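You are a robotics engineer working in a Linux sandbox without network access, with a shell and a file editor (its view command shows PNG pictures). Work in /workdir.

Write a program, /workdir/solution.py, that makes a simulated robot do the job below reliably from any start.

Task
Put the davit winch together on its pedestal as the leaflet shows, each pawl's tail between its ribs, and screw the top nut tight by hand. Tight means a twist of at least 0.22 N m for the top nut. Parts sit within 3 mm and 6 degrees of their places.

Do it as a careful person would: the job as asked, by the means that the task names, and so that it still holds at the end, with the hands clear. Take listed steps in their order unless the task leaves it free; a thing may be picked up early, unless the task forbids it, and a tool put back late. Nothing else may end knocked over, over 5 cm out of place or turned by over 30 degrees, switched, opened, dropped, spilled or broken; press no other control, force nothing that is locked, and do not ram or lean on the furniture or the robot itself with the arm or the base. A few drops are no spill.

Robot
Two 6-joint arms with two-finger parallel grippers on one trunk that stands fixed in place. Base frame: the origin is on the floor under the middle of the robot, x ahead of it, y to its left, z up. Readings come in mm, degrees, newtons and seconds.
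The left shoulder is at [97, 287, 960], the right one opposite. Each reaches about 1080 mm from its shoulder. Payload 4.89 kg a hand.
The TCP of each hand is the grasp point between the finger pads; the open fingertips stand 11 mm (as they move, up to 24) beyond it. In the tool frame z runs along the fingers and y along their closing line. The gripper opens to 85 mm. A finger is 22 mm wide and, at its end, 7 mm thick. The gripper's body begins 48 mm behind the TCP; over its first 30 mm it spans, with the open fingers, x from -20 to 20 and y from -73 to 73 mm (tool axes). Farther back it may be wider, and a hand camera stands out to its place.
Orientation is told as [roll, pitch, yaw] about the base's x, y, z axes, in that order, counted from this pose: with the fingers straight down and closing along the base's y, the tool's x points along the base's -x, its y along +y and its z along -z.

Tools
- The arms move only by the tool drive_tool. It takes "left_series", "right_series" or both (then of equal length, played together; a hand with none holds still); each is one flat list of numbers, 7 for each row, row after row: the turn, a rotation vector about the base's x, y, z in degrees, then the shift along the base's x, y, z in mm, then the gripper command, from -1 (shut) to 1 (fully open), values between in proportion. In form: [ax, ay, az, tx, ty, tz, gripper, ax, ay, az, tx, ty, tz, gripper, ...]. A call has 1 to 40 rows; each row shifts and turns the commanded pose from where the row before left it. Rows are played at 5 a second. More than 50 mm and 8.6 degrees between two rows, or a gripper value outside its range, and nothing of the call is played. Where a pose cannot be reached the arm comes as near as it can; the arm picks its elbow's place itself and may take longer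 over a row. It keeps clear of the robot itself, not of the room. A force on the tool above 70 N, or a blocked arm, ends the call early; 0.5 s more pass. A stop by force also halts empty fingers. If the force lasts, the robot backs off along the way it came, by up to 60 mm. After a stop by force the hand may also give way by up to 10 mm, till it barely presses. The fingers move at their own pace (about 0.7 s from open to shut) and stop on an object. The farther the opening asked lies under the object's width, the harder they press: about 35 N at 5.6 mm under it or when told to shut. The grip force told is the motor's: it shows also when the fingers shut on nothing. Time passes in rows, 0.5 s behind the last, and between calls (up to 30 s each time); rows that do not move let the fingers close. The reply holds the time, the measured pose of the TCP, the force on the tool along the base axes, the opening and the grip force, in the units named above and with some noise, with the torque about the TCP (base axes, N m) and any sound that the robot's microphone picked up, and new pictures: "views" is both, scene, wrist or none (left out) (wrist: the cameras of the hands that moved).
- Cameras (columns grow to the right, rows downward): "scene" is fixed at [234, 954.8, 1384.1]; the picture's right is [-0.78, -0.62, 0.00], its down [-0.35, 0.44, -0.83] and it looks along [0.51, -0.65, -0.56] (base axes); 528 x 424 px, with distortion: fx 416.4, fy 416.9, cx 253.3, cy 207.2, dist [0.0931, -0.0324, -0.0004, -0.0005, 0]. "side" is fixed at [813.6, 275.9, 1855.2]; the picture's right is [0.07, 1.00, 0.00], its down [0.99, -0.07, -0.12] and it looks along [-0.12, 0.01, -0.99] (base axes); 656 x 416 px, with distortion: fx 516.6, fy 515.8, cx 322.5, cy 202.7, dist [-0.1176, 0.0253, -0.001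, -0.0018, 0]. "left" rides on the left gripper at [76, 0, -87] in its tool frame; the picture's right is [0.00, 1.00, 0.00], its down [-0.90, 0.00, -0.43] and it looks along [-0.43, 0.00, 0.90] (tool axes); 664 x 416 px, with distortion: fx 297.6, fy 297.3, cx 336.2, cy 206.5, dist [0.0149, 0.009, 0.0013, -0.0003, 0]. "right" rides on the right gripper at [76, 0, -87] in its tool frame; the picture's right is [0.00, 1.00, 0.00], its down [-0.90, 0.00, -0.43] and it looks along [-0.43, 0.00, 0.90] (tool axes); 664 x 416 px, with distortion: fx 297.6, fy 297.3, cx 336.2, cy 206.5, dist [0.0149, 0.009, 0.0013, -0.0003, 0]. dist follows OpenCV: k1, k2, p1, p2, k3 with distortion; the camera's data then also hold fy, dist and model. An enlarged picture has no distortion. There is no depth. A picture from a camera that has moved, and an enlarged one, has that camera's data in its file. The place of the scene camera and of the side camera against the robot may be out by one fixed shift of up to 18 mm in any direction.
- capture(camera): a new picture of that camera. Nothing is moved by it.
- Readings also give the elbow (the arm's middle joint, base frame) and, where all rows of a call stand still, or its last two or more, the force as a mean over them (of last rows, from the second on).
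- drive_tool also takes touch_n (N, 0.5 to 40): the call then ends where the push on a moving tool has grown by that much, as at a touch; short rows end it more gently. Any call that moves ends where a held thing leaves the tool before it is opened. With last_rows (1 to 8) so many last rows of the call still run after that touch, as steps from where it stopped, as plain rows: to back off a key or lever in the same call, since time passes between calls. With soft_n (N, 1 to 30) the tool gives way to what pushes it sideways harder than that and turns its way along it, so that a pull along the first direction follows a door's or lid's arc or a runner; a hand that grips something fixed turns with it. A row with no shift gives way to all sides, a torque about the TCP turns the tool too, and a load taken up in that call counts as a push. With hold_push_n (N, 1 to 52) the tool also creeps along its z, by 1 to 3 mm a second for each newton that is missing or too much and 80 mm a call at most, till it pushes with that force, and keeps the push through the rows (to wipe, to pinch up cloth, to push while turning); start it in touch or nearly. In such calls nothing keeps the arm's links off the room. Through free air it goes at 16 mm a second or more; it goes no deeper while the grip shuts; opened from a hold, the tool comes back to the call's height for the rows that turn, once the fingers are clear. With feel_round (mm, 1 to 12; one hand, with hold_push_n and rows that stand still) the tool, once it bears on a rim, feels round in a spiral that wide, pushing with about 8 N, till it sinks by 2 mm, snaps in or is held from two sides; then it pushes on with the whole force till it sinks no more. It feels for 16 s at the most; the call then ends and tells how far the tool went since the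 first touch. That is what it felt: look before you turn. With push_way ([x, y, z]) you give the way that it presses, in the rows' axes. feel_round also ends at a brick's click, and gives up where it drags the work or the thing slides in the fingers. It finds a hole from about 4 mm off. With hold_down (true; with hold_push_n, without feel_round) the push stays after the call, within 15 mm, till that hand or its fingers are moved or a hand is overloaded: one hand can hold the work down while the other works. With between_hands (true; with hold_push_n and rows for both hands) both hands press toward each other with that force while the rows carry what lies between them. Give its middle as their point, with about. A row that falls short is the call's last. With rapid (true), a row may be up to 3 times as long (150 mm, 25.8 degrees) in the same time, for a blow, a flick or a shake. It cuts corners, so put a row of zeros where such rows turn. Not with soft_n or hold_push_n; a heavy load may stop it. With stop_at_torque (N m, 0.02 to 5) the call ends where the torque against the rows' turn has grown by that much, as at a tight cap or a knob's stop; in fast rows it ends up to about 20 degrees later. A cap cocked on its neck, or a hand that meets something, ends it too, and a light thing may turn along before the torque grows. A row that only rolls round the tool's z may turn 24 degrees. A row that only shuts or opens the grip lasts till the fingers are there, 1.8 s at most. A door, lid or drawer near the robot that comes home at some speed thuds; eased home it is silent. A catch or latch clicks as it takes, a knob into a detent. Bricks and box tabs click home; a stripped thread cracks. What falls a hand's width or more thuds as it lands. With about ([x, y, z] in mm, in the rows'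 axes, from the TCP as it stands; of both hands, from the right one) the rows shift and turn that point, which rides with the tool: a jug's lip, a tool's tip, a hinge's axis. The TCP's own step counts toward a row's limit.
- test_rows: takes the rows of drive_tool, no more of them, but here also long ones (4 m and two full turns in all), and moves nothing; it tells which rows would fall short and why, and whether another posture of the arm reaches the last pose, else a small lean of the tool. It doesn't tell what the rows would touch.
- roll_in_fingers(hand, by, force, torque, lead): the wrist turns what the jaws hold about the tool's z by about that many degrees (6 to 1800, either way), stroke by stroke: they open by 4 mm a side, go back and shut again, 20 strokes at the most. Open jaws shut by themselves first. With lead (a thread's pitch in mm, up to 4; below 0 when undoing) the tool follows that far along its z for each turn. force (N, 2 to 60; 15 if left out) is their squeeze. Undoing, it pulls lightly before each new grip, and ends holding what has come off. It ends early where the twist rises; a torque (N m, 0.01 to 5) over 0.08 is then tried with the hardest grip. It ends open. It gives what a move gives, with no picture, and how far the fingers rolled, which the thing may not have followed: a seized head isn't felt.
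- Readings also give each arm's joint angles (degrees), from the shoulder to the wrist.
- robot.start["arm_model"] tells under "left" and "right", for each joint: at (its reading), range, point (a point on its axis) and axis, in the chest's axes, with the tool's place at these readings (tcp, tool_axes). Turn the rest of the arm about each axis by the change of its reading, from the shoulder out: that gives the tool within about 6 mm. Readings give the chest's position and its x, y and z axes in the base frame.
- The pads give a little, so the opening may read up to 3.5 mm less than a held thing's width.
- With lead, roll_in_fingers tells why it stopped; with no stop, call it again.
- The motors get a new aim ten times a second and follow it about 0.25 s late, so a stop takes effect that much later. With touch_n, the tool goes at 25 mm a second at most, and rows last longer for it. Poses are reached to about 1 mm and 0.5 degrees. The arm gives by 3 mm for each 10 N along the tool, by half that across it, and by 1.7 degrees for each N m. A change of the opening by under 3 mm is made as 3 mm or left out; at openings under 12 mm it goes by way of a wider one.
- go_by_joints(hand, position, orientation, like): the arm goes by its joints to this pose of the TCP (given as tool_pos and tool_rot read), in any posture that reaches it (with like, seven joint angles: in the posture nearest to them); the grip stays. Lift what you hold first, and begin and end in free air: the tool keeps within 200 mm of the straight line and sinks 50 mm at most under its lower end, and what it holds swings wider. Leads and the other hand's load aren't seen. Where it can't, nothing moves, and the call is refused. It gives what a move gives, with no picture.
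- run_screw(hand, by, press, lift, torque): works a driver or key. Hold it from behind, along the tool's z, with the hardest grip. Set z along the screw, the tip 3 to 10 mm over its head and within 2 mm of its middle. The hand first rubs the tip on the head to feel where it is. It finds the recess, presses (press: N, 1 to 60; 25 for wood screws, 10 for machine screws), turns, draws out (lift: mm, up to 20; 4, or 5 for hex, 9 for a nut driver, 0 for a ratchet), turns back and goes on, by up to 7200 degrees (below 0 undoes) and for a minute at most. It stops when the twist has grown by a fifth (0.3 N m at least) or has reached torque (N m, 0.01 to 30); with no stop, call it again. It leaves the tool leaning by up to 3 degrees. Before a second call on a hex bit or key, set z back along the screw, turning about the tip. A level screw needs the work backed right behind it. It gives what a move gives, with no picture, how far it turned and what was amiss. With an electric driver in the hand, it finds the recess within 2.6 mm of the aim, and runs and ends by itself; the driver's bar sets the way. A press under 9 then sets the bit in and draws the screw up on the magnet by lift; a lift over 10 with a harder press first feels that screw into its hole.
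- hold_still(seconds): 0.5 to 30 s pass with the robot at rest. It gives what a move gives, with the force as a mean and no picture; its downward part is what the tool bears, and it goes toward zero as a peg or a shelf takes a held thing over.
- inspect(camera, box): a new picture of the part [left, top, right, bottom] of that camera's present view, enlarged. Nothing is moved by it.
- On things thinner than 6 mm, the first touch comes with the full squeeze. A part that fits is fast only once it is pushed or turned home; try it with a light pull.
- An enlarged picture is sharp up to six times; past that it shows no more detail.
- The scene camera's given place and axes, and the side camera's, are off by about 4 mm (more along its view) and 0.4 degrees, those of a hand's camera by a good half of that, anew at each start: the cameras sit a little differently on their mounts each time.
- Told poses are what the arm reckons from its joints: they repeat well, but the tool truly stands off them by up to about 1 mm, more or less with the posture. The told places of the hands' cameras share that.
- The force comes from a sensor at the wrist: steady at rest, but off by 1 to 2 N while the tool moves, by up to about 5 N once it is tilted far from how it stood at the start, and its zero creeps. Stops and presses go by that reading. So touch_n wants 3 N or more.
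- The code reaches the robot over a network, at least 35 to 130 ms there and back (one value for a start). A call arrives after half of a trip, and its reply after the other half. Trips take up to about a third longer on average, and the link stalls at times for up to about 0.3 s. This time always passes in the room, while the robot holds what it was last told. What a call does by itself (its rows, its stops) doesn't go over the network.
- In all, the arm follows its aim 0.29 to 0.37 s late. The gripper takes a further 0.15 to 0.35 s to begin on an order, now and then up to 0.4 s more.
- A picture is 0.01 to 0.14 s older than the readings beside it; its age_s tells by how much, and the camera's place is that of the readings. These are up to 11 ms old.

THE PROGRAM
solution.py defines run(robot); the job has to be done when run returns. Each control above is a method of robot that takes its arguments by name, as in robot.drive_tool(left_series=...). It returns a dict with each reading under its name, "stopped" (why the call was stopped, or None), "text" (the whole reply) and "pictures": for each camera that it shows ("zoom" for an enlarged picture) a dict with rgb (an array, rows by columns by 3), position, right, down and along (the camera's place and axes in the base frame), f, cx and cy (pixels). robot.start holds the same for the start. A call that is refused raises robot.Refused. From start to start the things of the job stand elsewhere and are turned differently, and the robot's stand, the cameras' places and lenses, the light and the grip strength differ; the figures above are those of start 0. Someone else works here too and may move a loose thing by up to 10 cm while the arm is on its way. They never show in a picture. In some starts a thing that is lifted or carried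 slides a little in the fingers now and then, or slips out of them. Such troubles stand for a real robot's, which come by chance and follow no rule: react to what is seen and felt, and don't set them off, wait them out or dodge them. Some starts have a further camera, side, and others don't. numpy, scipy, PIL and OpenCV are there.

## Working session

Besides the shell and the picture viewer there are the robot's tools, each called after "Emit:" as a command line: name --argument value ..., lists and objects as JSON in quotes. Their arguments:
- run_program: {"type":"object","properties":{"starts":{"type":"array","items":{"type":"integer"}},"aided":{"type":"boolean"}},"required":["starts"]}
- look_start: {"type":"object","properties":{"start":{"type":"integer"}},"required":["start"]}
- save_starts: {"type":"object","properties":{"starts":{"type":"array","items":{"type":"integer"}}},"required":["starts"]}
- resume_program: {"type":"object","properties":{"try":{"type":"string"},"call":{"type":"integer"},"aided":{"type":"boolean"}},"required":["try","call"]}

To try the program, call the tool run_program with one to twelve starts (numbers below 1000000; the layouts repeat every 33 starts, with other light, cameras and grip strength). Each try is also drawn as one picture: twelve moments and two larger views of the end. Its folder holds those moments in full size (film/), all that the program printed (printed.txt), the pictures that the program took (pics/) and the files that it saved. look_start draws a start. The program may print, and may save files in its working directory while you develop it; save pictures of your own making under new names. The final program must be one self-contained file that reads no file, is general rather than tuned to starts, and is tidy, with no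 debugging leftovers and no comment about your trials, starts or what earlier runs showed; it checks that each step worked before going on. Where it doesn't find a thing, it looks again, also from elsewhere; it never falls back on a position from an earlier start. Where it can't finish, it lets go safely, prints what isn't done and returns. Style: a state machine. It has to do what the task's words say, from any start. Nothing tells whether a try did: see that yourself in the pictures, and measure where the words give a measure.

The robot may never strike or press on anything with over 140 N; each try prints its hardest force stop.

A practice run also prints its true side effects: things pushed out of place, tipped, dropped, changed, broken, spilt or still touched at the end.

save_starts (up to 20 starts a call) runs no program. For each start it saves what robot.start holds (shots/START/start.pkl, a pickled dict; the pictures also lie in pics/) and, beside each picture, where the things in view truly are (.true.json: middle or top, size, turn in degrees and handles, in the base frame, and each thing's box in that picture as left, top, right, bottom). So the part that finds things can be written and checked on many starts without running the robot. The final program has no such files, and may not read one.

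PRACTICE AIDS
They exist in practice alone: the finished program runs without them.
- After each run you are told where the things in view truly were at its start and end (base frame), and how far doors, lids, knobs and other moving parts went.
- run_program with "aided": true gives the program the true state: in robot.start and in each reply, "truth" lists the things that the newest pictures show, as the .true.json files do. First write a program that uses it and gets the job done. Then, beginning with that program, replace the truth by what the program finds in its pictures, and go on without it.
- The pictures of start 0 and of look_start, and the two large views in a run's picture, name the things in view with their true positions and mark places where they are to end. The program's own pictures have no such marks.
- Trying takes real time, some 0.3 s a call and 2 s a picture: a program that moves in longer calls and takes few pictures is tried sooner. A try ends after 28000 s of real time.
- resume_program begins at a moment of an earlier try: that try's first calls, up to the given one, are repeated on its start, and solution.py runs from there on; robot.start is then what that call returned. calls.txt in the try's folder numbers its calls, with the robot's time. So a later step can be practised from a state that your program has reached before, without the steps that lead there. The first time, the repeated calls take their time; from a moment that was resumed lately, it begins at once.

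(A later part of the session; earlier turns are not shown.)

```bash
cd /workdir; cat src/b_parts.py; cat src/e_site.py
```

```text
# ------------------------------------------------------------- the winch, as the leaflet has it

FLANGE, COLUMN_TOP, DRUM_SEAT = 22.0, 138.0, 24.0
GEAR_PINS = ((0.0, 34.1), (0.0, -34.1))
PAWL_PINS = ((-38.1, -8.0), (38.1, 8.0))
BOARD, RAIL = 9.0, 16.0


@dataclass(frozen=True, eq=False)
class Kind:
    """A sort of part. Its origin is on its axis, at the underside of what the fingers hold.

    One that isn't round is pinched only at the given yaws, and end to end if it has a length.
    """
    name: str
    shape: Shape
    radius: float
    bore: float
    height: float
    colour: str
    rests_at: float = BOARD
    grip_yaws: tuple = ()
    length: float = 0.0
    turns: tuple = (0,)

    def phases(self, pose):
        """A pose at the small turns about the axis that have to be tried when looking for it."""
        return [pose @ placed(0, 0, 0, angle) for angle in self.turns]

    @property
    def width(self):
        return self.length or 2 * self.radius

    @property
    def middle(self):
        return np.array([self.width / 2 - self.radius, 0.0, 0.0])

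    @cached_property
    def centre(self):
        return (self.hull.min(0) + self.hull.max(0)) / 2

    @cached_property
    def size(self):
        return float(np.linalg.norm(self.hull - self.centre, axis=1).max())

    @property
    def reversible(self):
        """Whether it is the same upside down."""
        return self.hull[:, 2].min() == 0

    @property
    def rolls(self):
        """The turns about its x axis at which it can come to rest after a fall."""
        return (0, 90) if self.height > 10 else (0,) if self.reversible else (0, 180)

    @property
    def round(self):
        return not self.grip_yaws

    @property
    def body(self):
        return [(self.shape, Pose())]

    @cached_property
    def hull(self):
        return np.vstack(self.shape.corners())

    @cached_property
    def extent(self):
        return float(np.hypot(*self.hull.T[:2]).max())

    @property
    def footprint(self):
        return self.extent if self.round else self.radius

    def tipped(self, pose, pivot, slack=0.0, coarseness=1.0):
        """A pose tipped every way about one of its points, as by lying across a rail or a board's edge."""
        most = min(40.0, math.degrees(math.atan2(RAIL, self.extent))) + slack
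        step = coarseness * min(8.0, 300 / np.ptp(self.hull[:, 2]))
        angles = [(0.0, 0.0)] + [(angle, way) for angle in np.arange(step, most + 1, step)
                                 for way in np.linspace(0, 360, int(2 * math.pi * angle / step), endpoint=False)]
        return [pose.turned(pose.R @ about_z(way) @ (angle, 0, 0), pose @ pivot) for angle, way in angles]


def bored(bore, outer, height, chamfer=0.8, spacing=1.5):
    shape = Shape(spacing).tube(bore, outer, 0, height).circle(bore + chamfer, height).circle(bore, chamfer)
    return shape.circle(bore, height - chamfer) if chamfer else shape


def ring(name, outer, bore, height, colour, rests_at=BOARD):
    shape = bored(bore, outer, height, spacing=outer / 12).circle(outer, height).circle(outer, 0)
    return Kind(name, shape.flank(outer, 0, height), outer, bore, height, colour, rests_at)


def toothed(name, tip, root, bore, height, chamfer, colour, rests_at=BOARD):
    shape = bored(bore, tip, height, chamfer, spacing=tip / 14)
    shape.circle(tip, height, share=0.3).circle(root, height, share=0.35).circle(tip, 0, share=0.3)
    return Kind(name, shape.flank(tip - 0.15, 0, height), tip, bore, height, colour, rests_at)


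def gear():
    shape = bored(7.45, 15.4, 13, chamfer=0, spacing=0.7)
    tooth = ((13.2, -6.9), (15.4, -3.3), (15.4, 3.3), (13.2, 6.9), (13.2, 15.6))
    for start in np.arange(16) * 22.5:
        corners = np.array([about_z(start + angle)[:, 0] * radius for radius, angle in tooth])
        shape.line(*corners + 13 * UP).line(*corners[1:3])
    return Kind("gear", shape, 15.4, 7.45, 13, "brass", turns=tuple(np.arange(-3, 3) * 3.75))


def pawl():
    shape = bored(3.45, 6.8, 13, spacing=0.7).flank(6.8, 0, 13).box((6, -1.9, 0), (20.9, 1.9, 13))
    for z in (0, 13):
        shape.circle(6.8, z, arc=(22, 338)).line((6.3, 2.5, z), (20.9, 1.7, z), (20.9, -1.7, z), (6.3, -2.5, z))
    for y in (1.7, -1.7):
        shape.line((20.9, y, 0), (20.9, y, 13))
    return Kind("pawl", shape, 6.8, 3.45, 13, "steel", grip_yaws=(90, 270), length=27.7)


def feeder_arm():
    shape = Shape(2.0).tube(14.95, 28, 0, 6).box((27, -8.8, 0), (51, 8.8, 6)).box((10, -3.9, 0), (16, 3.9, 6))
    shape.box((45.5, -8.8, -16.5), (51, 8.8, 0)).flank(28, 0, 6)
    shape.circle(15.75, 6, arc=(16, 344)).circle(14.95, 5.2, arc=(16, 344)).circle(14.95, 0.8, arc=(16, 344))
    shape.circle(28, 6, arc=(19, 341)).circle(28, 0, arc=(19, 341))
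    shape.line((26.6, 8.8, 6), (51, 8.8, 6), (51, -8.8, 6), (26.6, -8.8, 6))
    shape.line((14.5, 3.9, 6), (10, 3.9, 6), (10, -3.9, 6), (14.5, -3.9, 6))
    shape.line((51, 8.8, 6), (51, 8.8, -16.5), (51, -8.8, -16.5), (51, -8.8, 6))
    yaws = tuple(end + yaw for end in (0, 180) for yaw in range(-36, 37, 12))
    return Kind("feeder arm", shape, 28, 14.95, 6, "steel", rests_at=29, grip_yaws=yaws, turns=(0, -6, 6, -12, 12, -18, 18))


def shaft():
    shape = Shape(1.0).tube(0, 12.5, 0, 13).tube(0, 11.5, 0, 14).tube(0, 7.45, -50, 0)
    shape.circle(11.5, 14).circle(12.5, 13).circle(12.5, 0).flank(12.5, 0, 13).flank(7.45, -20, 0)
    return Kind("shaft", shape, 12.5, 0, 14, "steel", rests_at=59)


def drum():
    shape = Shape(3.0).tube(20.45, 25, -49, 20).tube(20.45, 29, -49, 0).tube(51, 56, -72, -49)
    shape.tube(20.45, 50, -49, -44.5).tube(20.45, 41, -44.5, -40.5)
    shape.circle(24, 21).circle(25, 20).circle(20.45, 21).circle(29, 0)
    shape.circle(56, -72, share=0.5).circle(56, -49).circle(54, -46).circle(20.45, -48).circle(29, -35)
    shape.flank(25, 0, 20).flank(29, -35, 0).flank(56, -72, -49)
    return Kind("drum", shape, 25, 20.45, 21, "steel", rests_at=BOARD + 72)


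def pedestal():
    shape = Shape(4.0).box((-85, -80, 0), (85, 80, 12.8)).rectangle(-85, 85, -80, 80, 12.8)
    shape.rectangle(-82.55, -69.4, -45.4, 45.4, 12.8).tube(0, 56, 12.8, 20.4).circle(56, 20.4)
    shape.tube(0, 16.4, 20, 41.7).flank(14.5, 44, 120).tube(7.95, 14.5, 41.7, 136.8).tube(9, 13, 136, COLUMN_TOP)
    shape.spacing = 1.5
    shape.circle(16.4, 41.7).circle(14.5, 120, arc=(150, 210))
    for radius, z in ((14.5, 136.8), (13, COLUMN_TOP), (9, COLUMN_TOP), (7.95, COLUMN_TOP - 1)):
        shape.circle(radius, z, arc=(-140, 140))
    for side in (1, -1):
        shape.line((-11.9, side * 8.3, 120), (-11.9, side * 8.3, 136))
    for pins, radius, top in ((GEAR_PINS, 4, 40.7), (PAWL_PINS, 3, 37.7)):
        for at in pins:
            shape.tube(0, radius, 20, top - 1, at).tube(0, radius - 1, 20, top, at)
            shape.circle(radius - 1, top, at).circle(radius, top - 1, at).flank(radius, 23, top - 2, at)
    for side, rib in itertools.product((1, -1), (32.8, 43.4)):
        x, y = side * (rib + np.array([-1.2, 1.2])), -side * np.array([2.1, 14.1])
        shape.box((x[0], y[0], 20), (x[1], y[1], 24.8)).rectangle(*x, *y, 24.8)
    return shape


def bench():
    """The two boards with their rails and stands, about the middle of the mat."""
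    shape = Shape(5.0)
    for y in (-250, 250):
        shape.box((-140, y - 130, 0), (140, y + 130, BOARD)).rectangle(-140, 140, y - 130, y + 130, BOARD)
    for x, y, gap, half in ((-74.5, 328, 33.5, 42), (-89.5, 222, 25.5, 31), (85.5, 175, 33.5, 42),
                            (103.5, -155, 19.3, 24), (103.5, -235, 19.3, 24)):
        for rail in (x - gap, x + gap):
            shape.box((rail - 2.2, y - half, 0), (rail + 2.2, y + half, RAIL))
    return shape.tube(0, 24, 0, 29, (95.5, -335)).tube(0, 11.5, 0, 37, (-29.5, -350))


def leaflet():
    """A generous wedge round the leaflet, which leans back behind the mat."""
    shape = Shape()
    for step in range(14):
        shape.box((155 + 8 * step, -235, 0), (400, 235, 20 * step + 20))
    return shape


BUSH = ring("bush", 7, 4.45, 16, "white")
SPACER = ring("spacer", 19, 14.95, 16, "white")
BEARING = ring("bearing", 20, 14.95, 20, "dark")
WASHER = ring("washer", 24, 14.95, 4, "red", RAIL)
STRIPPER = ring("stripper ring", 31, 25.5, 5, "brass", RAIL)
UPPER_JAW = ring("upper jaw", 42, 25.5, 7, "blue", RAIL)
LOWER_JAW = toothed("lower jaw", 42, 40.5, 25.5, 8, 0, "dark", RAIL)
NUT = toothed("top nut", 26.1, 24.6, 15, 16, 0, "dark")
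GEAR, PAWL, FEEDER, SHAFT, DRUM = gear(), pawl(), feeder_arm(), shaft(), drum()
PEDESTAL, BENCH, LEAFLET = pedestal(), bench(), leaflet()


@dataclass(frozen=True, eq=False)
class Step:
    """A part's seat on the pedestal, and how far above it the part first meets what guides it.

    The guide is the pedestal itself, or else the seated part of the given kind.
    """
    kind: Kind
    seat: Pose
    travel: float
    guide: Kind = None
    thread: float = 0.0

    @property
    def play(self):
        """How well the part has to be centred: a gear has no chamfer to lead it in."""
        return 0.3 if self.kind is GEAR else 0.5

    @property
    def clear(self):
        """How high over its seat the part is free to move sideways."""
        return {DRUM: COLUMN_TOP - DRUM_SEAT, NUT: self.travel + SHAFT.height}.get(self.kind, self.travel)

    @property
    def push(self):
        """The force that may be used where it binds; a thin ring would swing in the fingers."""
        return 30 if self.kind.height > 10 else 10

    @property
    def lift(self):
        """How high over its seat the part is brought in."""
        return max(self.clear + 20, COLUMN_TOP + 27 - self.seat.t[2])

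    @property
    def mouth(self):
        """Points round the top of the guide, in the seat's frame."""
        radius = {SHAFT: 9.0, DRUM: 14.0, NUT: 11.5}.get(self.kind, self.kind.bore - 0.5)
        return hoop(radius, self.clear + self.kind.hull[:, 2].min() * self.kind.round)


def stacked(kind, z, meets, guide=None, yaw=0.0):
    return Step(kind, placed(0, 0, z, yaw), meets - z, guide)


# The nut drags the feeder arm along in its slot, so the arm is set that much the other way.
DRAG = 5.0
FEEDER_SEAT, NUT_SEAT = placed(0, 0, 121, 180), placed(0, 0, 126.6)
PITCH, TIGHT = 1.5, 0.22

STEPS = [
    *(Step(BUSH, placed(*at, FLANGE), 18.7) for at in GEAR_PINS),
    *(Step(GEAR, placed(*at, FLANGE), 16.0) for at in GEAR_PINS),
    *(Step(PAWL, placed(*at, FLANGE, yaw), 15.7) for at, yaw in zip(PAWL_PINS, (90, -90))),
    stacked(WASHER, 42, COLUMN_TOP),
    stacked(BEARING, 46, COLUMN_TOP),
    stacked(SPACER, 66, COLUMN_TOP),
    stacked(BEARING, 82, COLUMN_TOP),
    stacked(DRUM, DRUM_SEAT + 72, 152),
    stacked(LOWER_JAW, 96, 117, DRUM),
    stacked(STRIPPER, 104, 117, DRUM),
    stacked(UPPER_JAW, 109, 117, DRUM),
    stacked(WASHER, 117, COLUMN_TOP),
    stacked(FEEDER, 121, COLUMN_TOP, yaw=180 + DRAG),
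    stacked(SHAFT, COLUMN_TOP, COLUMN_TOP + 50),
    Step(NUT, NUT_SEAT, 11.4, thread=5.2),
]

# --------------------------------------------------------------------- what is known of the bench


@dataclass(eq=False)
class Part:
    kind: Kind
    fit: Fit
    fallen: bool = False

    @property
    def ways_up(self):
        """Its poses, with either end as the top where that makes no difference."""
        pose, kind = self.fit.pose, self.kind
        poses = [pose, pose @ Pose().turned((180, 0, 0), kind.centre)][:1 + kind.reversible]
        return [pose for pose in poses if pose.tilt < 125]

    @property
    def placed_shape(self):
        return self.kind.shape, self.fit.pose


class Relief:
    """The heights of the things on the bench, each widened by a margin, on a 1 mm grid."""

    SIZE = 1600

    def __init__(self, middle, bodies):
        self.corner, self.floor = middle[:2] - self.SIZE / 2, middle[2]
        self.solids = sorted((pose @ corners for shape, pose in bodies for corners in shape.corners()),
                             key=lambda corners: corners[:, 2].max())
        self._maps = {}

    def heights(self, margin):
        if margin not in self._maps:
            self._maps[margin] = np.full((self.SIZE, self.SIZE), self.floor, np.float32)
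            rim = hoop(margin)[:, :2]
            for corners in self.solids:
                grown = (corners[:, None, :2] + rim - self.corner).reshape(-1, 2)
                hull = cv2.convexHull(np.rint(grown * 16).astype(np.int32))
                cv2.fillConvexPoly(self._maps[margin], hull, float(corners[:, 2].max()), cv2.LINE_8, 4)
        return self._maps[margin]

    def over(self, points, margin):
        """How high points stand over whatever lies within the margin of them."""
        cells = np.clip((points[..., :2] + (0.5 - self.corner).astype(np.float32)).astype(np.int32), 0, self.SIZE - 1)
        return points[..., 2] - self.heights(margin)[cells[..., 1], cells[..., 0]]

    def room(self, t, R, points, margin):
        """The least height of points in the tool frame over the bench, for some tool poses."""
        world = points.astype(np.float32) @ np.swapaxes(R, -1, -2).astype(np.float32)
        return self.over(world + t[..., None, :].astype(np.float32), margin).min(-1)

    def arm_room(self, arm, t, R):
        return self.over(arm.posture(t, R)[2], 70).min(-1) - 65


class Site:
    """The pedestal, the parts that sit on it, and those that still lie about.

    Until the bench has been surveyed, the hands keep above a blanket that covers it all.
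    """

    def __init__(self, pedestal, blanket):
        self.pedestal, self.bench, self.blanket = pedestal, pedestal, blanket
        self.seated, self.loose, self.mistaken, self.seen_by, self.lost = [], [], [], {}, False

    @property
    def assembly(self):
        return [(PEDESTAL, Pose())] + [(kind.shape, where) for kind, where in self.seated]

    def bodies(self, but=None):
        """All that stands on the bench as placed shapes, but for one loose part or one seated part's pose."""
        return ([(shape, self.pedestal @ where) for shape, where in self.assembly if where is not but]
                + [(BENCH, self.bench), (LEAFLET, self.bench)]
                + [part.placed_shape for part in self.loose if part is not but])

    def relief(self, but=None, blanket=0.0):
        cover = Shape().tube(0, 900, 0, max(blanket, self.blanket))
        return Relief(self.pedestal.t, self.bodies(but) + [(cover, self.pedestal)])

    def fit_bench(self, views):
        """Find the boards, which stand a little askew from the pedestal."""
        body, prior = [(BENCH, Pose())], Fit(self.pedestal, spread((30, 30, 0.3), (0.05, 0.05, 8)))
        guesses = [self.pedestal.turned(yaw * UP) for yaw in np.arange(-12, 12.1, 1.5)]
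        fits = [view.locate(body, prior, 60, guesses, span=200) for view in views]
        fits = [fit.loosened(0.7, 0.2) for fit in fits if fit.support > 0.5]
        agreeing = max(([b for b in fits if a.disagreement(b) < 4] for a in fits), key=len, default=[])
        if len(agreeing) < 2:
            raise Trouble("the boards weren't found")
        self.bench = reduce(Fit.fused, agreeing).pose.levelled()

    def screens(self):
        return [(shape, self.pedestal @ where) for shape, where in self.assembly] + [(LEAFLET, self.bench)]

    def sighted_pedestal(self, view, others):
        """The pedestal's pose as a close picture shows it. Each arm reckons it a little differently."""
        known = self.seen_by.get(view.hand) or Fit(self.pedestal, spread(0.7, 0.15))
        fit = view.locate(self.assembly, known.loosened(0.35, 0.15), 4, others=others, span=200)
        trace("pedestal", fit.support, fit.pose.minus(self.pedestal), fit.pose.minus(known.pose)[:3], "noise", view.noise)
        self.lost = fit.support < 0.3
        if self.lost:
            raise Trouble("the pedestal isn't where it was")
        self.seen_by[view.hand] = known.fused(view.doubted(fit, 12)).loosened(0.05, 0.01)
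        return fit.pose

    def sighted_seat(self, view, step, others):
        """A step's seat as a close picture shows it, centred on its guide."""
        pedestal = self.sighted_pedestal(view, others)
        seat = pedestal @ step.seat
        if step.guide:
            kind, where = min((entry for entry in self.seated if entry[0] is step.guide),
                              key=lambda entry: np.linalg.norm(entry[1].t - step.seat.t))
            others = others + [(shape, pedestal @ pose) for shape, pose in self.assembly if pose is not where]
            prior = Fit(pedestal @ where, spread((0.4, 0.4, 0.2), 0.5))
            guide = view.refine(kind.body, prior.pose, prior, others, 5)
            trace("guide", guide.support, guide.pose.minus(prior.pose))
            seat = Pose((*(guide.pose @ (0, 0, kind.height))[:2], seat.t[2]), seat.R)
        return seat.turned(shortest_turn(seat.R[:, 2], UP), seat @ (0, 0, step.mouth[0, 2]))

    def sighted_part(self, view, kind, seat):
        """The fit of a part that should be on a seat, in the pedestal's frame."""
        prior, screens = Fit(seat, spread((1.5, 1.5, 3), (3, 3, 10))), self.screens()
        fits = [view.refine(kind.body, pose, prior, screens) for pose in kind.phases(seat)]
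        fit = max(fits + view.fits(kind.body, prior, 6, kind.phases(seat), screens), key=lambda fit: fit.support)
        fit = view.doubted(fit, kind.radius).seen_from(self.sighted_pedestal(view, [(kind.shape, fit.pose)]))
        return Fit(self.pedestal.inverse() @ seat, spread((0.6, 0.6, 5), (3, 3, 20))).fused(fit)

    def vacant(self, kind, top, eye):
        """Whether a part's top, seen there from the eye, could be other than a known part."""
        def apart(part):
            other = part.fit.pose @ (0, 0, part.kind.height)
            return min(np.linalg.norm(np.cross(other - eye, unit(top - eye))), math.dist(top[:2], other[:2]))
        seated = [Part(kind, Fit(self.pedestal @ where, None)) for kind, where in self.seated[-2:]]
        known = self.loose + [part for part in self.mistaken + seated if part.kind is kind]
        return (self.bench.inverse() @ top)[0] > -230 and all(
            apart(part) > 0.6 * (kind.footprint + part.kind.footprint) for part in known)

    def candidates(self, views, kind, count, fallen):
        """The likeliest places of a kind of part in some pictures: each a part, its top, and the eye."""
        floor, screens, tried = self.pedestal.t[2] + BOARD, self.screens(), []
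        height = self.pedestal.t[2] + kind.height + (min(kind.rests_at, BOARD + 72 * (kind is DRUM)) if fallen else kind.rests_at)
        seen = [(score, top, view) for view in views for score, top in sightings(view, kind, height, fallen)]
        for _, top, view in sorted(seen, key=lambda sighting: -sighting[0]):
            earlier = sum(np.linalg.norm(top - other) < kind.radius + 8 for other in tried)
            if (len(tried) < count and earlier < 2 and self.vacant(kind, top, view.pose.t)
                    and view.shows(top + hoop(kind.radius, 25 * fallen), screens).mean() > 0.7 - 0.3 * fallen):
                tried.append(top)
                if fallen:
                    guesses = [resting(kind, R, top, view.pose.t, floor) for roll in kind.rolls for R in attitudes(kind, roll, 12)]
                else:
                    guesses = [Pose(top - kind.height * UP, R) for R in attitudes(kind, 0, 8)]
                pose = best_outline(view, kind, guesses, 5 + fallen * kind.size / 2)
                scores = [resemblance(other, kind, pose) for other in views if other is view
                          or other.shows(top + hoop(kind.radius + 4), screens).all()]
                support = (max(scores) + np.median(scores)) / 2
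                yield Part(kind, Fit(pose, spread(6, (25, 25, 15)), support), fallen), top, view.pose.t

    def spot(self, views, kinds, least=0.25, fallen=False):
        """Add to the loose parts those of the wanted kinds that the pictures show."""
        wanted = Counter(kinds)
        found = [entry for kind, count in wanted.items() for entry in self.candidates(views, kind, 3 * count + 6, fallen)]
        trace(sorted([(round(p.fit.support, 2), p.kind.name, (self.bench.inverse() @ p.fit.pose.t).round(), round(p.fit.pose.tilt)) for p, _, _ in found], key=lambda e: -e[0])[:4])
        for part, top, eye in sorted(found, key=lambda entry: -entry[0].fit.support):
            if part.fit.support > least and wanted[part.kind] and self.vacant(part.kind, top, eye):
                wanted[part.kind] -= 1
                self.loose.append(part)


def sightings(view, kind, top, fallen):
    """Points at a height where a picture shows a part's face and rims, or a patch of its colour, with scores."""
    cell, ray = float(np.clip(kind.radius / 12, 0.8, 2.5)), view.pose.R[:, 2]
    middle = view.pose.t + ray * (top - view.pose.t[2]) / ray[2]
    across = unit(view.pose.R[:, 0] * (1, 1, 0))
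    u, v = (np.arange(-half, half, cell) for half in 0.55 * view.size * view.pixel_size(middle))
    grid = middle + u[:, None] * across + v[:, None, None] * np.cross(across, UP)
    uv = view.project(grid)
    flat = view.sample(uv)
    like = (view.likeness(flat, kind.colour) * view.inside(uv)).astype(np.float32)
    inner, outer, field_ = kind.bore / cell, kind.radius / cell, grain(flat)

    def share(a, b):
        return cv2.filter2D(like, -1, annulus(a, b))
    scores = [share(inner + 0.5, outer - 0.5) - 0.6 * share(outer + 2, outer + 5)
              + (rim_match(field_, outer) + rim_match(field_, inner + 0.4 if inner else outer)) / 2]
    if fallen and 90 in kind.rolls:
        scores.append(1.5 * (share(0, min(outer, kind.height / cell) * 0.8) - share(kind.size / cell + 1, kind.size / cell + 5)))
    return [(score[at], grid[at]) for score in scores for at in peaks(score * view.inside(uv, 10), int(outer), 8, 0.25)]


def attitudes(kind, roll, step):
    """The orientations of a part that rests at a roll about its x axis."""
    if kind.round and not roll:
        return [pose.R for pose in kind.phases(Pose())]
    return [about_z(yaw) @ turn((roll, 0, 0)) for yaw in range(0, 360, step)]


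def resting(kind, R, point, eye, floor):
    """The pose of a part so turned that rests on a floor, behind a point as the eye sees it."""
    height = floor - ((kind.hull - kind.centre) @ R[2]).min()
    return Pose(eye + (point - eye) * (height - eye[2]) / (point[2] - eye[2]) - R @ kind.centre, R)


def best_outline(view, kind, guesses, reach):
    """The pose near one of some guesses, tipped to suit, at which a part's outline matches best."""
    (_, pose), guess = max(((view.scan(kind.body, guess, reach), guess) for guess in guesses), key=lambda pair: pair[0][0])
    sight = pose.t - view.pose.t
    pose = pose.shifted(sight * (guess.t[2] - pose.t[2]) / sight[2])
    scans = [view.scan(kind.body, guess, 5) for guess in kind.tipped(pose, (0, 0, kind.height), coarseness=1.5)]
    return max(scans, key=lambda scan: scan[0] - 0.004 * turn_between(scan[1].R, pose.R))[1]


def resemblance(view, kind, pose):
    """How well a picture shows a part's outline and colour near a pose."""
    outline, pose = view.scan(kind.body, pose, 5)
    if pose.tilt < 60:
        skin = hoop((kind.radius + kind.bore) / 2 if kind.bore else 0.8 * kind.radius, kind.height)
    else:
        skin = np.linspace(0.2, 0.8, 8)[:, None] * kind.height * UP
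    face = view.likeness(view.sample(view.project(pose @ skin)[None]), kind.colour).mean()
    return outline * min(1.0, 0.25 + 1.5 * face)


def recognise(view, part, reach, others):
    """The likely fits of a part near the place where it was seen, however it is tipped or turned."""
    kind, fits = part.kind, []
    pivot = kind.centre if part.fallen else np.array([0, 0, kind.height])
    for roll in kind.rolls if part.fallen else (0,):
        guesses = [Pose(part.fit.pose @ pivot - R @ pivot, R) for R in attitudes(kind, roll, 6)]
        pose = max(guesses, key=lambda guess: view.scan(kind.body, guess, reach, others)[0])
        fits += view.fits(kind.body, Fit(pose, spread(10, 30)), reach, kind.tipped(pose, pivot, 8 * part.fallen), others)
    return sorted((view.doubted(fit, kind.radius) for fit in fits if fit.support > 0.45), key=lambda fit: -fit.support)


def recognise_held(view, kind, expected, others):
    """The fit of a part in the fingers, where it may have slid, or swung about their closing line."""
    axes = view.tool.R
    expected = expected.shifted(axes[:, 1] * ((view.tool.t - expected @ kind.middle) @ axes[:, 1]))
    guesses = [pose.turned(axes[:, 1] * angle) for pose in kind.phases(expected) for angle in range(-40, 41, 8)]
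    return view.locate(kind.body, Fit(expected, spread((2.5, 1, 2.5), (3, 8, 3), axes)), 10, guesses, others)


def confirmed(view, kind, glimpses, others):
    """Of the fits from another picture, the one that this picture bears out best, or None."""
    pairs = [(first, view.doubted(view.locate(kind.body, first.loosened(2, 1), 4, others=others), kind.radius))
             for first in glimpses]
    trace([(a.support, b.support, a.disagreement(b)) for a, b in pairs])
    pairs = [(a, b) for a, b in pairs if b.support > 0.45 and a.disagreement(b) < 5]
    return Fit.fused(*max(pairs, key=lambda pair: pair[0].support + pair[1].support)) if pairs else None


def recognise_pedestal(view, site, reach):
    """The pedestal's fit near where the site has it, or None; its white label tells which way it faces."""
    body, guess = site.assembly, site.pedestal.t
    sight = unit(guess - view.pose.t)
    scans = sorted((view.scan(body, Pose(guess + deeper * sight, about_z(yaw)), reach, span=90)
                    for deeper in range(-60, 61, 15) for yaw in range(0, 180, 6)), key=lambda scan: -scan[0])
    fits = []
    for (_, pose), quarter in itertools.product(scans[:3], range(0, 360, 90)):
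        fit = view.locate(body, Fit(pose.turned(quarter * UP), spread(20, (1, 1, 5))), 8, span=120)
        strips = [fit.pose @ np.linspace((x, -40, 12.8), (x, 40, 12.8), 40) for x in (-76, 76)]
        label, plate = np.median(tint(view.sample(view.project(np.array(strips)))), 1)
        if fit.support > 0.4 and label[0] > plate[0] + 0.2:
            fits.append(fit)
    return max(fits, key=lambda fit: fit.support, default=None)


def hand_eye(views, fits, mount, known):
    """The camera's true mount and the pedestal's pose, from fits of the pedestal and what was known of it."""
    def poses(x):
        return mount.nudged(x[:6]), known.pose.levelled().nudged(np.r_[x[6:9], 0, 0, x[9]])

    def miss(fit, pose):
        return np.linalg.solve(np.linalg.cholesky(fit.cov), fit.pose.minus(pose))

    def misses(x):
        camera, pedestal = poses(x)
        rows = [miss(fit.loosened(0.2, 0.05), view.pose @ (view.tool @ camera).inverse() @ pedestal)
                for view, fit in zip(views, fits)]
        return np.r_[np.concatenate(rows), miss(known, pedestal), x[:3] / 2.5, x[3:6] / 0.3]
    return poses(least_squares(misses, np.zeros(10), loss="soft_l1", f_scale=2.0).x)
```

```bash
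cd /workdir; cat src/g_job.py
```

```text
# ----------------------------------------------------------------------------- the state machine

CRUISE = 85.0
HOME = 2.7
STROKE = 150.0
PATIENCE = 7


class State(Enum):
    FIND_PEDESTAL = auto()
    CALIBRATE = auto()
    SURVEY = auto()
    CHOOSE = auto()
    SEARCH = auto()
    INSPECT = auto()
    APPROACH = auto()
    GRASP = auto()
    RELAY = auto()
    ALIGN = auto()
    INSERT = auto()
    RELEASE = auto()
    VERIFY = auto()
    PRESS = auto()
    TIGHTEN = auto()
    REVIEW = auto()
    STRAIGHTEN = auto()
    RECOVER = auto()
    RELOCATE = auto()
    FINISH = auto()
    DONE = auto()


def sits(pose, seat, within):
    """Whether a part is centred and level on a seat, and no farther above it than so much."""
    off = pose.minus(seat)
    return math.hypot(*off[:2]) < 2 and abs(off[2]) < within and math.hypot(*off[3:5]) < 5


class Job:
    """The states of the job. Each method named after a state does its work and names the next."""

    def __init__(self, robot):
        self.robot = robot
        self.arms = [Arm(robot, "left"), Arm(robot, "right")]
        self.todo, self.failures, self.presses = list(STEPS), 0, 0
        self.site = self.part = self.grip = self.target = self.last_seen = None
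        self.arm, self.glimpses, self.failed_in, self.askew = self.arms[0], [], None, 0.0
        self.carrying = self.snug = self.finished = False

    @property
    def step(self):
        return self.todo[0]

    @property
    def usable_arms(self):
        return [arm for arm in self.arms if arm.calibrated]

    @property
    def missing(self):
        """The kinds of the parts that are still needed and haven't been found."""
        return list((Counter(step.kind for step in self.todo) - Counter(p.kind for p in self.site.loose)).elements())

    def nearest_arms(self, point):
        return sorted(self.usable_arms or self.arms, key=lambda arm: np.linalg.norm(point - arm.base))

    def park(self, arm):
        rest = Pose(arm.base + (360, arm.side * 80, 140), FINGERS_DOWN)
        if np.linalg.norm(arm.tool.t - rest.t) > 20:
            arm.move(*route(arm, rest, self.site.relief(blanket=CRUISE)))

    def travel(self, arm, goal, load=()):
        """Move an arm over the bench to a goal, once the other one is out of its way."""
        self.park(next(other for other in self.arms if other is not arm))
        far = np.linalg.norm((goal.t - arm.tool.t)[:2]) > 100
        arm.move(*route(arm, goal, self.site.relief(blanket=RAIL if load else CRUISE * far), load))

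    def look(self, arms, points, distance, dislike, frame=None):
        """A picture of the points by the first of the arms that can get a view, or None."""
        for arm in arms:
            pose = viewpoint(arm, self.site, points, distance, dislike)
            if pose:
                self.travel(arm, pose)
                return arm.photograph(points if frame is None else frame)
        return None

    def look_down(self, middle, dislike):
        return self.look(self.nearest_arms(middle), middle + hoop(60), 330, dislike, middle + hoop(155))

    def find_pedestal(self):
        views = [View(picture) for picture in self.robot.start["pictures"].values()]
        for guess, angle in itertools.product(pedestal_guesses(views), (10, 30)):
            self.site = Site(Pose(guess), blanket=280)
            view = self.look(self.nearest_arms(guess), guess + hoop(120, 20), 400, slant(angle))
            fit = view and recognise_pedestal(view, self.site, 60)
            if fit:
                self.site = Site(fit.pose, blanket=110)
                return State.CALIBRATE
        raise Trouble("the pedestal wasn't found")

    def calibrate(self):
        """Find how each hand's camera truly sits, by looking at the pedestal from several sides."""
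        site, doubt = self.site, spread(8, 3)
        points = site.pedestal @ np.vstack([hoop(62, FLANGE), hoop(16, COLUMN_TOP)])
        frame = site.pedestal @ np.vstack([hoop(90, 13), hoop(20, COLUMN_TOP)])
        for arm in self.nearest_arms(site.pedestal.t):
            views, fits = [], []

            def dislike(sight, t, R):
                apart = np.min([np.full(len(R), 100.0)] + [turn_between(R, view.tool.R) for view in views], 0)
                fingers = slant(25, [view.tool.R[:, 2] for view in views])(R[..., 2], t, R)
                return 0.3 * slant(30)(sight, t, R) + 0.6 * fingers - apart / 40
            for _ in range(5):
                view = self.look([arm], points, 230, dislike, frame)
                fit = view and view.locate(site.assembly, Fit(site.pedestal, spread(8, 3)), 12, span=150)
                trace(arm.name, fit and (fit.support, fit.pose.minus(site.pedestal)))
                if fit and fit.support > 0.45:
                    views.append(view)
                    fits.append(fit)
            if len(fits) >= 3:
                arm.mount, pedestal = hand_eye(views, fits, arm.mount, Fit(site.pedestal, doubt))
                site.pedestal = site.pedestal if self.usable_arms else pedestal
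                arm.calibrated, doubt = True, spread(0.7, 0.2)
                trace(arm.name, arm.mount.t, pedestal.t, pedestal.yaw)
        if not self.usable_arms:
            raise Trouble("no camera could be calibrated")
        return State.SURVEY

    def survey(self):
        site = self.site
        places = [(x * way, y) for y, way in ((-380, -1), (-160, 1), (160, -1), (380, 1)) for x in (-105, 105)]
        views = list(filter(None, (self.look_down(site.bench @ (*place, BOARD), slant(0)) for place in places)))
        site.fit_bench(views)
        site.spot(views, self.missing)
        site.blanket = 0.0
        trace([(p.kind.name, (site.bench.inverse() @ p.fit.pose.t).round(), round(p.fit.support, 2)) for p in site.loose])
        return State.CHOOSE

    def choose(self):
        """Of the parts that suit the next step, take the one with the easiest grip."""
        if not self.todo:
            return State.TIGHTEN
        options = [(part, plan_grip(self.usable_arms, self.site, part, self.step))
                   for part in self.site.loose if part.kind is self.step.kind]
        if not options:
            self.last_seen = self.site.pedestal.t
            return State.SEARCH
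        self.part, self.grip = min(options, key=lambda option: (not option[0].fallen, option[1].cost if option[1] else np.inf))
        return State.INSPECT

    def lookouts(self):
        """Pictures round the place where a part was last seen, and then of the whole bench."""
        sights = []
        for angle in (0, 30, 30):
            view = self.look_down(self.last_seen, slant(angle, sights))
            if view:
                sights.append(view.pose.R[:, 2])
                yield view
        places = [self.site.bench @ (x, y, BOARD) for x in (-105, 105) for y in (-560, -380, -190, 0, 190, 380, 560)]
        for place in sorted(places, key=lambda place: np.linalg.norm(place - self.last_seen)):
            yield from filter(None, [self.look_down(place, slant(0))])

    def search(self):
        """Find a part that was moved or has fallen. If it is nowhere, it may have dropped onto its seat."""
        kind, views = self.step.kind, []
        lacking = self.missing.count(kind)
        for view in self.lookouts():
            views.append(view)
            self.site.spot([view], [kind], 0.55, fallen=True)
            if len(views) == 3 and self.missing.count(kind) == lacking:
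                self.site.spot(views, [kind], 0.35, fallen=True)
            if self.missing.count(kind) < lacking:
                return State.CHOOSE
        self.site.spot(views, [kind], 0.2, fallen=True)
        return State.CHOOSE if self.missing.count(kind) < lacking else State.VERIFY

    def forget(self, part):
        """Have a part searched for anew; a place that a search came up with isn't tried twice."""
        self.site.loose.remove(part)
        self.site.mistaken += [part] * part.fallen
        self.last_seen = part.fit.pose @ part.kind.centre

    def hover_pose(self):
        grip = self.grip
        return (grip.source @ grip.hold).shifted(grip.source.R @ way_in(self.part.kind, grip.hold.R) + HOVER * UP)

    def inspect(self):
        """Measure the part and its neighbours, from another side than the hand will come from."""
        site, part, kind = self.site, self.part, self.part.kind
        middle = part.fit.pose @ kind.centre
        arms, later = self.nearest_arms(middle), []
        if self.grip:
            arms, later = [self.grip.arm, *arms], [unit(middle - (self.hover_pose() @ self.grip.arm.mount).t)]
        top = hoop(kind.radius + 1, (part.fit.pose @ kind.hull)[:, 2].max() + 1) + middle * (1, 1, 0)
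        frame = np.vstack([part.fit.pose @ kind.hull, middle + hoop(kind.radius + 42)])
        view = self.look(arms, top, 150 + 2 * kind.extent, slant(25, later), frame)
        self.glimpses = recognise(view, part, 14, site.bodies(but=part)) if view else []
        trace([(round(f.support, 2), f.pose @ kind.centre - middle, f.pose.tilt) for f in self.glimpses[:3]])
        if not self.glimpses:
            self.forget(part)
            raise Trouble(f"the {kind.name} isn't where it was")
        part.fit = self.glimpses[0]
        for other in site.loose:
            if other is not part and math.dist(other.fit.pose.t[:2], middle[:2]) < kind.radius + other.kind.radius + 30:
                other.fit = next(iter(recognise(view, other, 8, site.bodies(but=other))), other.fit)
        return State.APPROACH

    def hover(self):
        """Plan the grip and bring the open fingers over the part."""
        task = self.usable_arms, self.site, self.part, self.step
        self.grip = plan_grip(*task) or plan_relay(*task)
        if not self.grip:
            self.forget(self.part)
            raise Trouble(f"there is no way to grip the {self.part.kind.name}")
        self.arm, goal = self.grip.arm, self.hover_pose()
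        trace(self.arm.name, "lean", math.degrees(math.asin(self.grip.hold.R[2, 0])), "cost", self.grip.cost, "drop", self.grip.drop, "relay" * (self.grip.step is not self.step))
        self.arm.set_opening(gap(self.part.kind, 4.5))
        if np.linalg.norm(goal.minus(self.arm.tool)) > 12:
            self.travel(self.arm, goal)
        return self.arm

    def approach(self):
        """From just above, measure the part again; the two pictures have to agree."""
        arm, part, kind = self.hover(), self.part, self.part.kind
        view = arm.photograph(np.vstack([part.fit.pose @ kind.hull, part.fit.pose @ kind.centre + hoop(kind.size + 8)]))
        fit = confirmed(view, kind, self.glimpses, self.site.bodies(but=part))
        if not fit:
            raise Trouble(f"two pictures of the {kind.name} disagree")
        part.fit = fit
        trace("at", self.site.bench.inverse() @ fit.pose.t, "tilt", fit.pose.tilt)
        return State.GRASP

    def in_fingers(self):
        return -4.5 < self.arm.width - self.part.kind.width < 1.5

    def check_hold(self):
        if not self.in_fingers():
            raise Trouble(f"the {self.part.kind.name} isn't in the fingers")

    def grasp(self):
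        """Lower the fingers round the part, ready to stop at a touch; shut them and lift."""
        arm, kind = self.hover(), self.part.kind
        goal, above = self.grip.source @ self.grip.hold, self.hover_pose()
        entry = above.raised(-HOVER)
        if np.linalg.norm(entry.t - goal.t) > 1:
            arm.settle(above, 0.4)
        arm.creep((above.raised(-10), 25), (entry.raised(22), 25), (entry, 15), (goal, 15))
        trace("miss", goal.minus(arm.tool), arm.reading("wrist_force"), arm.reply["stopped"])
        if np.linalg.norm(goal.t - arm.tool.t) > 2.5:
            raise Trouble(f"the fingers met something on their way to the {kind.name}")
        arm.set_opening(kind.width - 8)
        trace("width", arm.width, arm.reading("finger_force"), arm.reading("wrist_force"))
        self.check_hold()
        self.grip.hold, self.carrying = self.grip.source.inverse() @ arm.tool, True
        self.site.loose.remove(self.part)
        arm.move(arm.tool.raised(25), speed=50)
        trace("width", arm.width, arm.reading("wrist_force"))
        self.check_hold()
        return State.ALIGN if self.grip.step is self.step else State.RELAY

    def carry(self, goal, points):
        """Bring the held part to a tool pose, and see there how it lies in the fingers; the picture and the part's pose."""
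        arm, kind, grip = self.arm, self.part.kind, self.grip
        self.travel(arm, goal, [grip.hold.inverse() @ kind.hull])
        self.check_hold()
        expected = arm.tool @ grip.hold.inverse()
        view = arm.photograph(np.vstack([expected @ kind.hull, points]))
        held = recognise_held(view, kind, expected, self.site.screens())
        trace("held", held.support, held.seen_from(arm.tool).pose.minus(arm.tool.inverse() @ expected), np.diag(held.cov) ** 0.5)
        if held.support < 0.45:
            raise Trouble(f"the {kind.name} wasn't seen in the fingers")
        grip.hold = held.pose.inverse() @ arm.tool
        return view, held.pose

    def let_go(self):
        arm, kind = self.arm, self.part.kind
        arm.set_opening(gap(kind, 3))
        self.carrying = False
        clear = arm.tool.raised(1).shifted(way_in(kind, arm.tool.R))
        arm.move(clear, clear.raised(25), speed=50)

    def put_down(self, rest):
        """Set the held part down at a pose on the bench, by touch."""
        arm, grip, kind = self.arm, self.grip, self.part.kind
        self.travel(arm, (rest @ grip.hold).raised(30), [grip.hold.inverse() @ kind.hull])
        arm.creep(((rest @ grip.hold).raised(8), 25), ((rest @ grip.hold).raised(-2), 8), touch=4)
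        self.let_go()
        self.site.loose.append(Part(kind, Fit(rest, spread(6, 15)), rest.tilt > 45))

    def relay(self):
        """No grip suits both the part's place and its seat: stand it on a board, to be gripped anew."""
        grip = self.grip
        rest = self.site.pedestal @ grip.step.seat @ placed(0, 0, 0, grip.spin)
        self.carry((rest @ grip.hold).raised(35), rest @ hoop(self.part.kind.radius))
        self.put_down(rest)
        self.failures += 1
        return State.CHOOSE

    def align(self):
        """Measure the held part and its guide in one picture, and bring the one over the other."""
        site, step, grip = self.site, self.step, self.grip
        arm, kind, seat = self.arm, step.kind, site.pedestal @ step.seat
        guide = seat @ np.vstack([step.mouth, hoop(kind.bore + 16, step.mouth[0, 2] - 5)])
        view, held = self.carry(standoff(site, step, grip), guide)
        self.target = site.sighted_seat(view, step, [(kind.shape, held)])
        trace("seat", self.target.minus(seat))
        if kind.round:
            self.target = Pose(self.target.t, held.levelled().R)
        grip.spin = wrap(self.target.yaw - seat.yaw)
        if np.linalg.norm(self.target.minus(held)[3:]) > 4:
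            if not still_suits(site, grip):
                self.put_down(grip.source)
            raise Trouble(f"the {kind.name} has swung in the fingers")
        arm.move((self.target @ grip.hold).raised(step.clear + 12), speed=100)
        return State.INSERT

    def lower(self, home, mouth):
        """Lower the held part till it touches something, slowly at its guide's mouth; push it on if it binds there."""
        arm, start = self.arm, self.arm.tool
        height = start.t[2] - home.t[2]
        legs = ((mouth - 4, 5), (4, 25), (0 if self.grip.drop else -1.5, 6))
        arm.creep(*((start.raised(z - height), speed) for z, speed in legs if z < height), touch=4)
        trace("short", start.t - home.t, arm.tool.minus(home), arm.reading("wrist_force"), str(arm.reply["stopped"])[:20])
        height = arm.tool.t[2] - home.t[2]
        if HOME < height < mouth - 0.7:
            arm.creep((arm.tool.raised(-height - self.step.push / 2), 12), touch=self.step.push)
            trace("pressed", arm.tool.minus(home), arm.reading("wrist_force"), str(arm.reply["stopped"])[:20])
        self.check_hold()

    def insert(self):
        """Lower the part by touch. Where it bears on a rim, lift it and try beside the lowest touch so far."""
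        step, grip = self.step, self.grip
        arm, rest = self.arm, grip.drop + step.thread
        home, mouth = (self.target @ grip.hold).raised(rest), step.travel - rest
        entering = grip.hold.inverse() @ (0, 0, step.kind.hull[:, 2].min() * step.kind.round)
        if step.clear > step.travel:
            arm.creep((home.raised(mouth + 8), 25))
        aim, lowest = (mouth + 3) * UP, np.inf * np.ones(3)
        for attempt in range(6):
            arm.settle(home.shifted(aim), step.play, entering)
            start = arm.tool.t - home.t
            self.lower(home, mouth)
            touch = arm.tool.t - home.t
            if touch[2] < HOME or attempt and touch[2] < min(2 * HOME, mouth / 3):
                return State.RELEASE
            lowest, slide = min(lowest, touch, key=lambda point: point[2]), (touch - start) * (1, 1, 0)
            way = unit(slide) if lowest is touch and np.linalg.norm(slide) > 0.4 else about_z(137 * attempt)[:, 0]
            beside = lowest + 0.8 * way if touch[2] > mouth - 5 else 0.5 * about_z(137 * attempt)[:, 0] * attempt ** 0.5
            aim = np.r_[beside[:2], touch[2] + 3]
        raise Trouble(f"the {step.kind.name} didn't go home")

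    def release(self):
        self.let_go()
        self.presses = 0
        return State.VERIFY

    def seen_near(self, kind, seat):
        """Note the pose of a part on or near its seat, in the pedestal's frame; in doubt, from up to three pictures."""
        site, sights, fits = self.site, [], []
        site.seated = [(other, pose) for other, pose in site.seated if other is not kind or math.dist(pose.t, seat.t) > 20]
        where = site.pedestal @ seat
        points, frame = where @ hoop(kind.extent, kind.height + 0.5), where @ np.vstack([kind.hull, hoop(kind.extent + 25)])
        for angle in (45, 30, 55):
            view = self.look([self.arm, *self.usable_arms], points, 150 + kind.extent, slant(angle, sights), frame)
            if view:
                sights.append(view.pose.R[:, 2])
                fit = site.sighted_part(view, kind, where)
                trace("sits", fit.support, fit.pose.minus(seat))
                fits += [fit.loosened(0.3, 0.5)] * bool(fit.support > 0.5)
                if fits and sits(reduce(Fit.fused, fits).pose, seat, 1.5):
                    break
        if not fits:
            self.last_seen = where.t
            raise Trouble(f"the {kind.name} isn't on its seat")
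        site.seated.append((kind, reduce(Fit.fused, fits).pose))
        return site.seated[-1][1]

    def verify(self):
        """See that the part sits in its place. One that doesn't is pressed home, or else taken up again."""
        site, step = self.site, self.step
        kind, seat = step.kind, step.seat.raised(step.thread)
        pose = self.seen_near(kind, seat)
        turned_right = kind.round or abs(pose.minus(seat)[5]) < 5
        if turned_right and sits(pose, seat, 2.6 if self.presses or step.thread else 1.5):
            self.todo.pop(0)
            self.failures, self.presses, site.mistaken = 0, 0, []
            return State.CHOOSE
        if turned_right and self.presses < 2 and not step.thread:
            return State.PRESS
        site.seated.pop()
        site.loose.append(Part(kind, Fit(site.pedestal @ pose, spread(2, 5)), fallen=True))
        raise Trouble(f"the {kind.name} doesn't sit right")

    def reach_down(self, goal, opening):
        """Lower the open fingers onto the winch, to a tool pose that a last picture of it puts right."""
        arm, site = self.arm, self.site
        arm.set_opening(opening)
        self.travel(arm, goal.raised(HOVER))
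        view = arm.photograph(site.pedestal @ np.vstack([hoop(60, FLANGE), hoop(45, COLUMN_TOP)]))
        goal = Pose(site.sighted_pedestal(view, []) @ (site.pedestal.inverse() @ goal.t), goal.R)
        arm.creep((goal.raised(HOVER - 10), 25), (goal, 20))
        if np.linalg.norm(goal.t - arm.tool.t) > 2.5:
            raise Trouble("the fingers met something on their way down to the winch")
        return goal

    def press(self):
        """Push a part that has stuck short of its seat home with the fingertips."""
        site, (kind, pose) = self.site, self.site.seated[-1]
        self.presses += 1
        opening, short = 2 * kind.bore + 3, pose.t[2] - self.step.seat.t[2]
        top = site.pedestal @ self.step.seat @ (0, 0, kind.height)
        self.arm, home = plan_press(self.usable_arms, site.relief(but=pose), top, opening)
        home = self.reach_down(home.raised(short + 6), opening).raised(-short - 6)
        self.arm.creep((home.raised(-20), 12), touch=25 + 7 * self.presses)
        trace("pressed", self.arm.tool.minus(home), self.arm.reading("wrist_force"), str(self.arm.reply["stopped"])[:20])
        self.arm.drive(self.arm.rows([(home.raised(HOVER), 60)]))
        return State.VERIFY

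    def wring(self):
        """Give the snug nut a brisk turn, in which the pads may slip, and then feel by steps how it resists."""
        arm, twists = self.arm, []
        arm.screw(arm.roll + 80, 115)
        for _ in range(8):
            arm.screw(arm.roll + 6, 40)
            twists.append(arm.reading("moment")[2])
            trace("turned", arm.roll, twists[-1], arm.width, arm.reading("wrist_force"))
            if twists[-1] > 1.7 * TIGHT:
                break
        return max(twists)

    def tighten(self):
        """Screw the nut down, stroke by stroke, until it bears well over the twist that is asked for."""
        arm, pedestal = self.arm, self.site.pedestal
        point = pedestal @ (NUT_SEAT.t + (4.5 + fingertip(NUT.width)) * UP)
        start = self.reach_down(arm.upright(point, -STROKE), gap(NUT, 4.5))
        for _ in range(10):
            unloaded, twist = arm.reading("moment")[2], 0.0
            arm.set_opening(NUT.width - 9)
            if abs(arm.width - NUT.width) > 4.5:
                raise Trouble("the top nut isn't in the fingers")
            if self.snug:
                twist = self.wring() - unloaded
                self.snug = twist > TIGHT / 2
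            else:
                self.snug = arm.screw(STROKE, 60, stop_at_torque=0.2)
                trace("brisk", arm.roll, arm.width, arm.reading("wrist_force"), arm.reading("moment"), self.snug)
            arm.set_opening(gap(NUT, 4.5))
            if twist > 1.4 * TIGHT:
                print(f"The top nut bears a twist of {twist:.2f} N m.")
                arm.move(arm.tool.raised(30), speed=60)
                return State.REVIEW
            arm.screw(-STROKE, 115)
            arm.move(start)
        raise Trouble("the top nut turns without getting tight")

    def review(self):
        """See that the nut is down, and where it has left the feeder arm."""
        for kind, seat in ((NUT, NUT_SEAT), (FEEDER, FEEDER_SEAT)):
            pose = self.seen_near(kind, seat)
            if not sits(pose, seat, 2.8):
                raise Trouble(f"the {kind.name} doesn't sit right")
        self.askew = pose.minus(FEEDER_SEAT)[5]
        self.finished = abs(self.askew) < 4.5
        return State.FINISH if self.finished else State.STRAIGHTEN

    def straighten(self):
        """Shut the fingers on the feeder's arm where it should be, a little against the nut's drag."""
        arm, pedestal = self.arm, self.site.pedestal
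        self.failures += 1
        aim = FEEDER_SEAT @ placed(0, 0, 0, np.clip(-self.askew / 2, 0, 6))
        goals = [pedestal @ aim @ Pose((44, 0, fingertip(18) - 2.5), hand_turn(yaw, 0)) for yaw in (0, 180)]
        self.reach_down(min(goals, key=lambda goal: abs(arm.posture(goal.t, goal.R)[1])), 62)
        for opening in (40, 32, 26, 21, 13):
            arm.set_opening(opening)
        arm.drive([arm.tool] * 5)
        trace("pinched", arm.width, arm.reading("wrist_force"), arm.reading("moment"))
        arm.set_opening(30)
        arm.move(arm.tool.raised(30), speed=60)
        return State.TIGHTEN

    def recover(self):
        """After some trouble: get clear, and go on from what the fingers and the pictures tell."""
        self.failures += 1
        if self.failed_in in (State.FIND_PEDESTAL, State.CALIBRATE, State.SURVEY):
            return State.SURVEY if self.usable_arms and self.failures < 2 else State.FIND_PEDESTAL
        arm, site = self.arm, self.site
        if self.carrying and self.in_fingers():
            if self.failed_in is State.INSERT:
                arm.move(arm.tool.raised(8), speed=20)
            if self.failures % 4 and self.failed_in is not State.RECOVER:
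                return State.ALIGN if self.grip.step is self.step else State.RELAY
            self.put_down(self.grip.source)
        kind = self.step.kind if self.todo else NUT
        arm.set_opening(max(arm.opening, gap(kind, 3)))
        if self.carrying:
            self.carrying, self.last_seen = False, np.r_[arm.tool.t[:2], site.pedestal.t[2] + BOARD]
            if math.dist((arm.tool @ self.grip.hold.inverse()).t[:2], (site.pedestal @ self.step.seat).t[:2]) < 5:
                return State.VERIFY
        if site.lost:
            return State.RELOCATE
        if self.failed_in is State.PRESS:
            return State.VERIFY
        return State.SEARCH if self.todo and kind in self.missing else State.CHOOSE

    def relocate(self):
        """Find the pedestal again, in case it was shifted."""
        site, middle = self.site, self.site.pedestal.t
        view = self.look(self.nearest_arms(middle), middle + hoop(200, 20), 400, slant(10 + 15 * (self.failures % 3)))
        fit = view and recognise_pedestal(view, site, 110)
        if not fit:
            raise Trouble("the pedestal wasn't found again")
        prior = Fit(placed(*fit.pose.t[:2], middle[2], fit.pose.yaw), spread((5, 5, 0.1), (0.02, 0.02, 2)))
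        site.pedestal, site.seen_by, site.lost = view.locate(site.assembly, prior, 8, span=120).pose, {}, False
        return State.VERIFY if self.failed_in in (State.VERIFY, State.PRESS) else State.CHOOSE

    def finish(self):
        """Put down what is held, take the hands away, and tell what isn't done."""
        with suppress(Trouble, self.robot.Refused):
            if self.carrying:
                self.put_down(self.grip.source)
        for arm in self.arms if self.site else ():
            with suppress(Trouble, self.robot.Refused):
                if arm is self.arm and self.part:
                    arm.set_opening(max(arm.opening, gap(self.part.kind, 3)))
                self.park(arm)
        if self.finished:
            print("The winch is together and its top nut is tight.")
        else:
            print("Not done:", ", ".join([f"seat the {step.kind.name}" for step in self.todo]
                                         + ["tighten the top nut with the feeder arm straight"]))
        return State.DONE

    def advance(self, state):
        if self.failures > PATIENCE:
            state = State.FINISH
        try:
            return getattr(self, state.name.lower())()
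        except (Trouble, self.robot.Refused) as trouble:
            print(f"{state.name}: {trouble}")
            self.failed_in = state
            return State.RECOVER


def run(robot):
    job, state = Job(robot), State.FIND_PEDESTAL
    while state is not State.DONE:
        state = job.advance(state)
```

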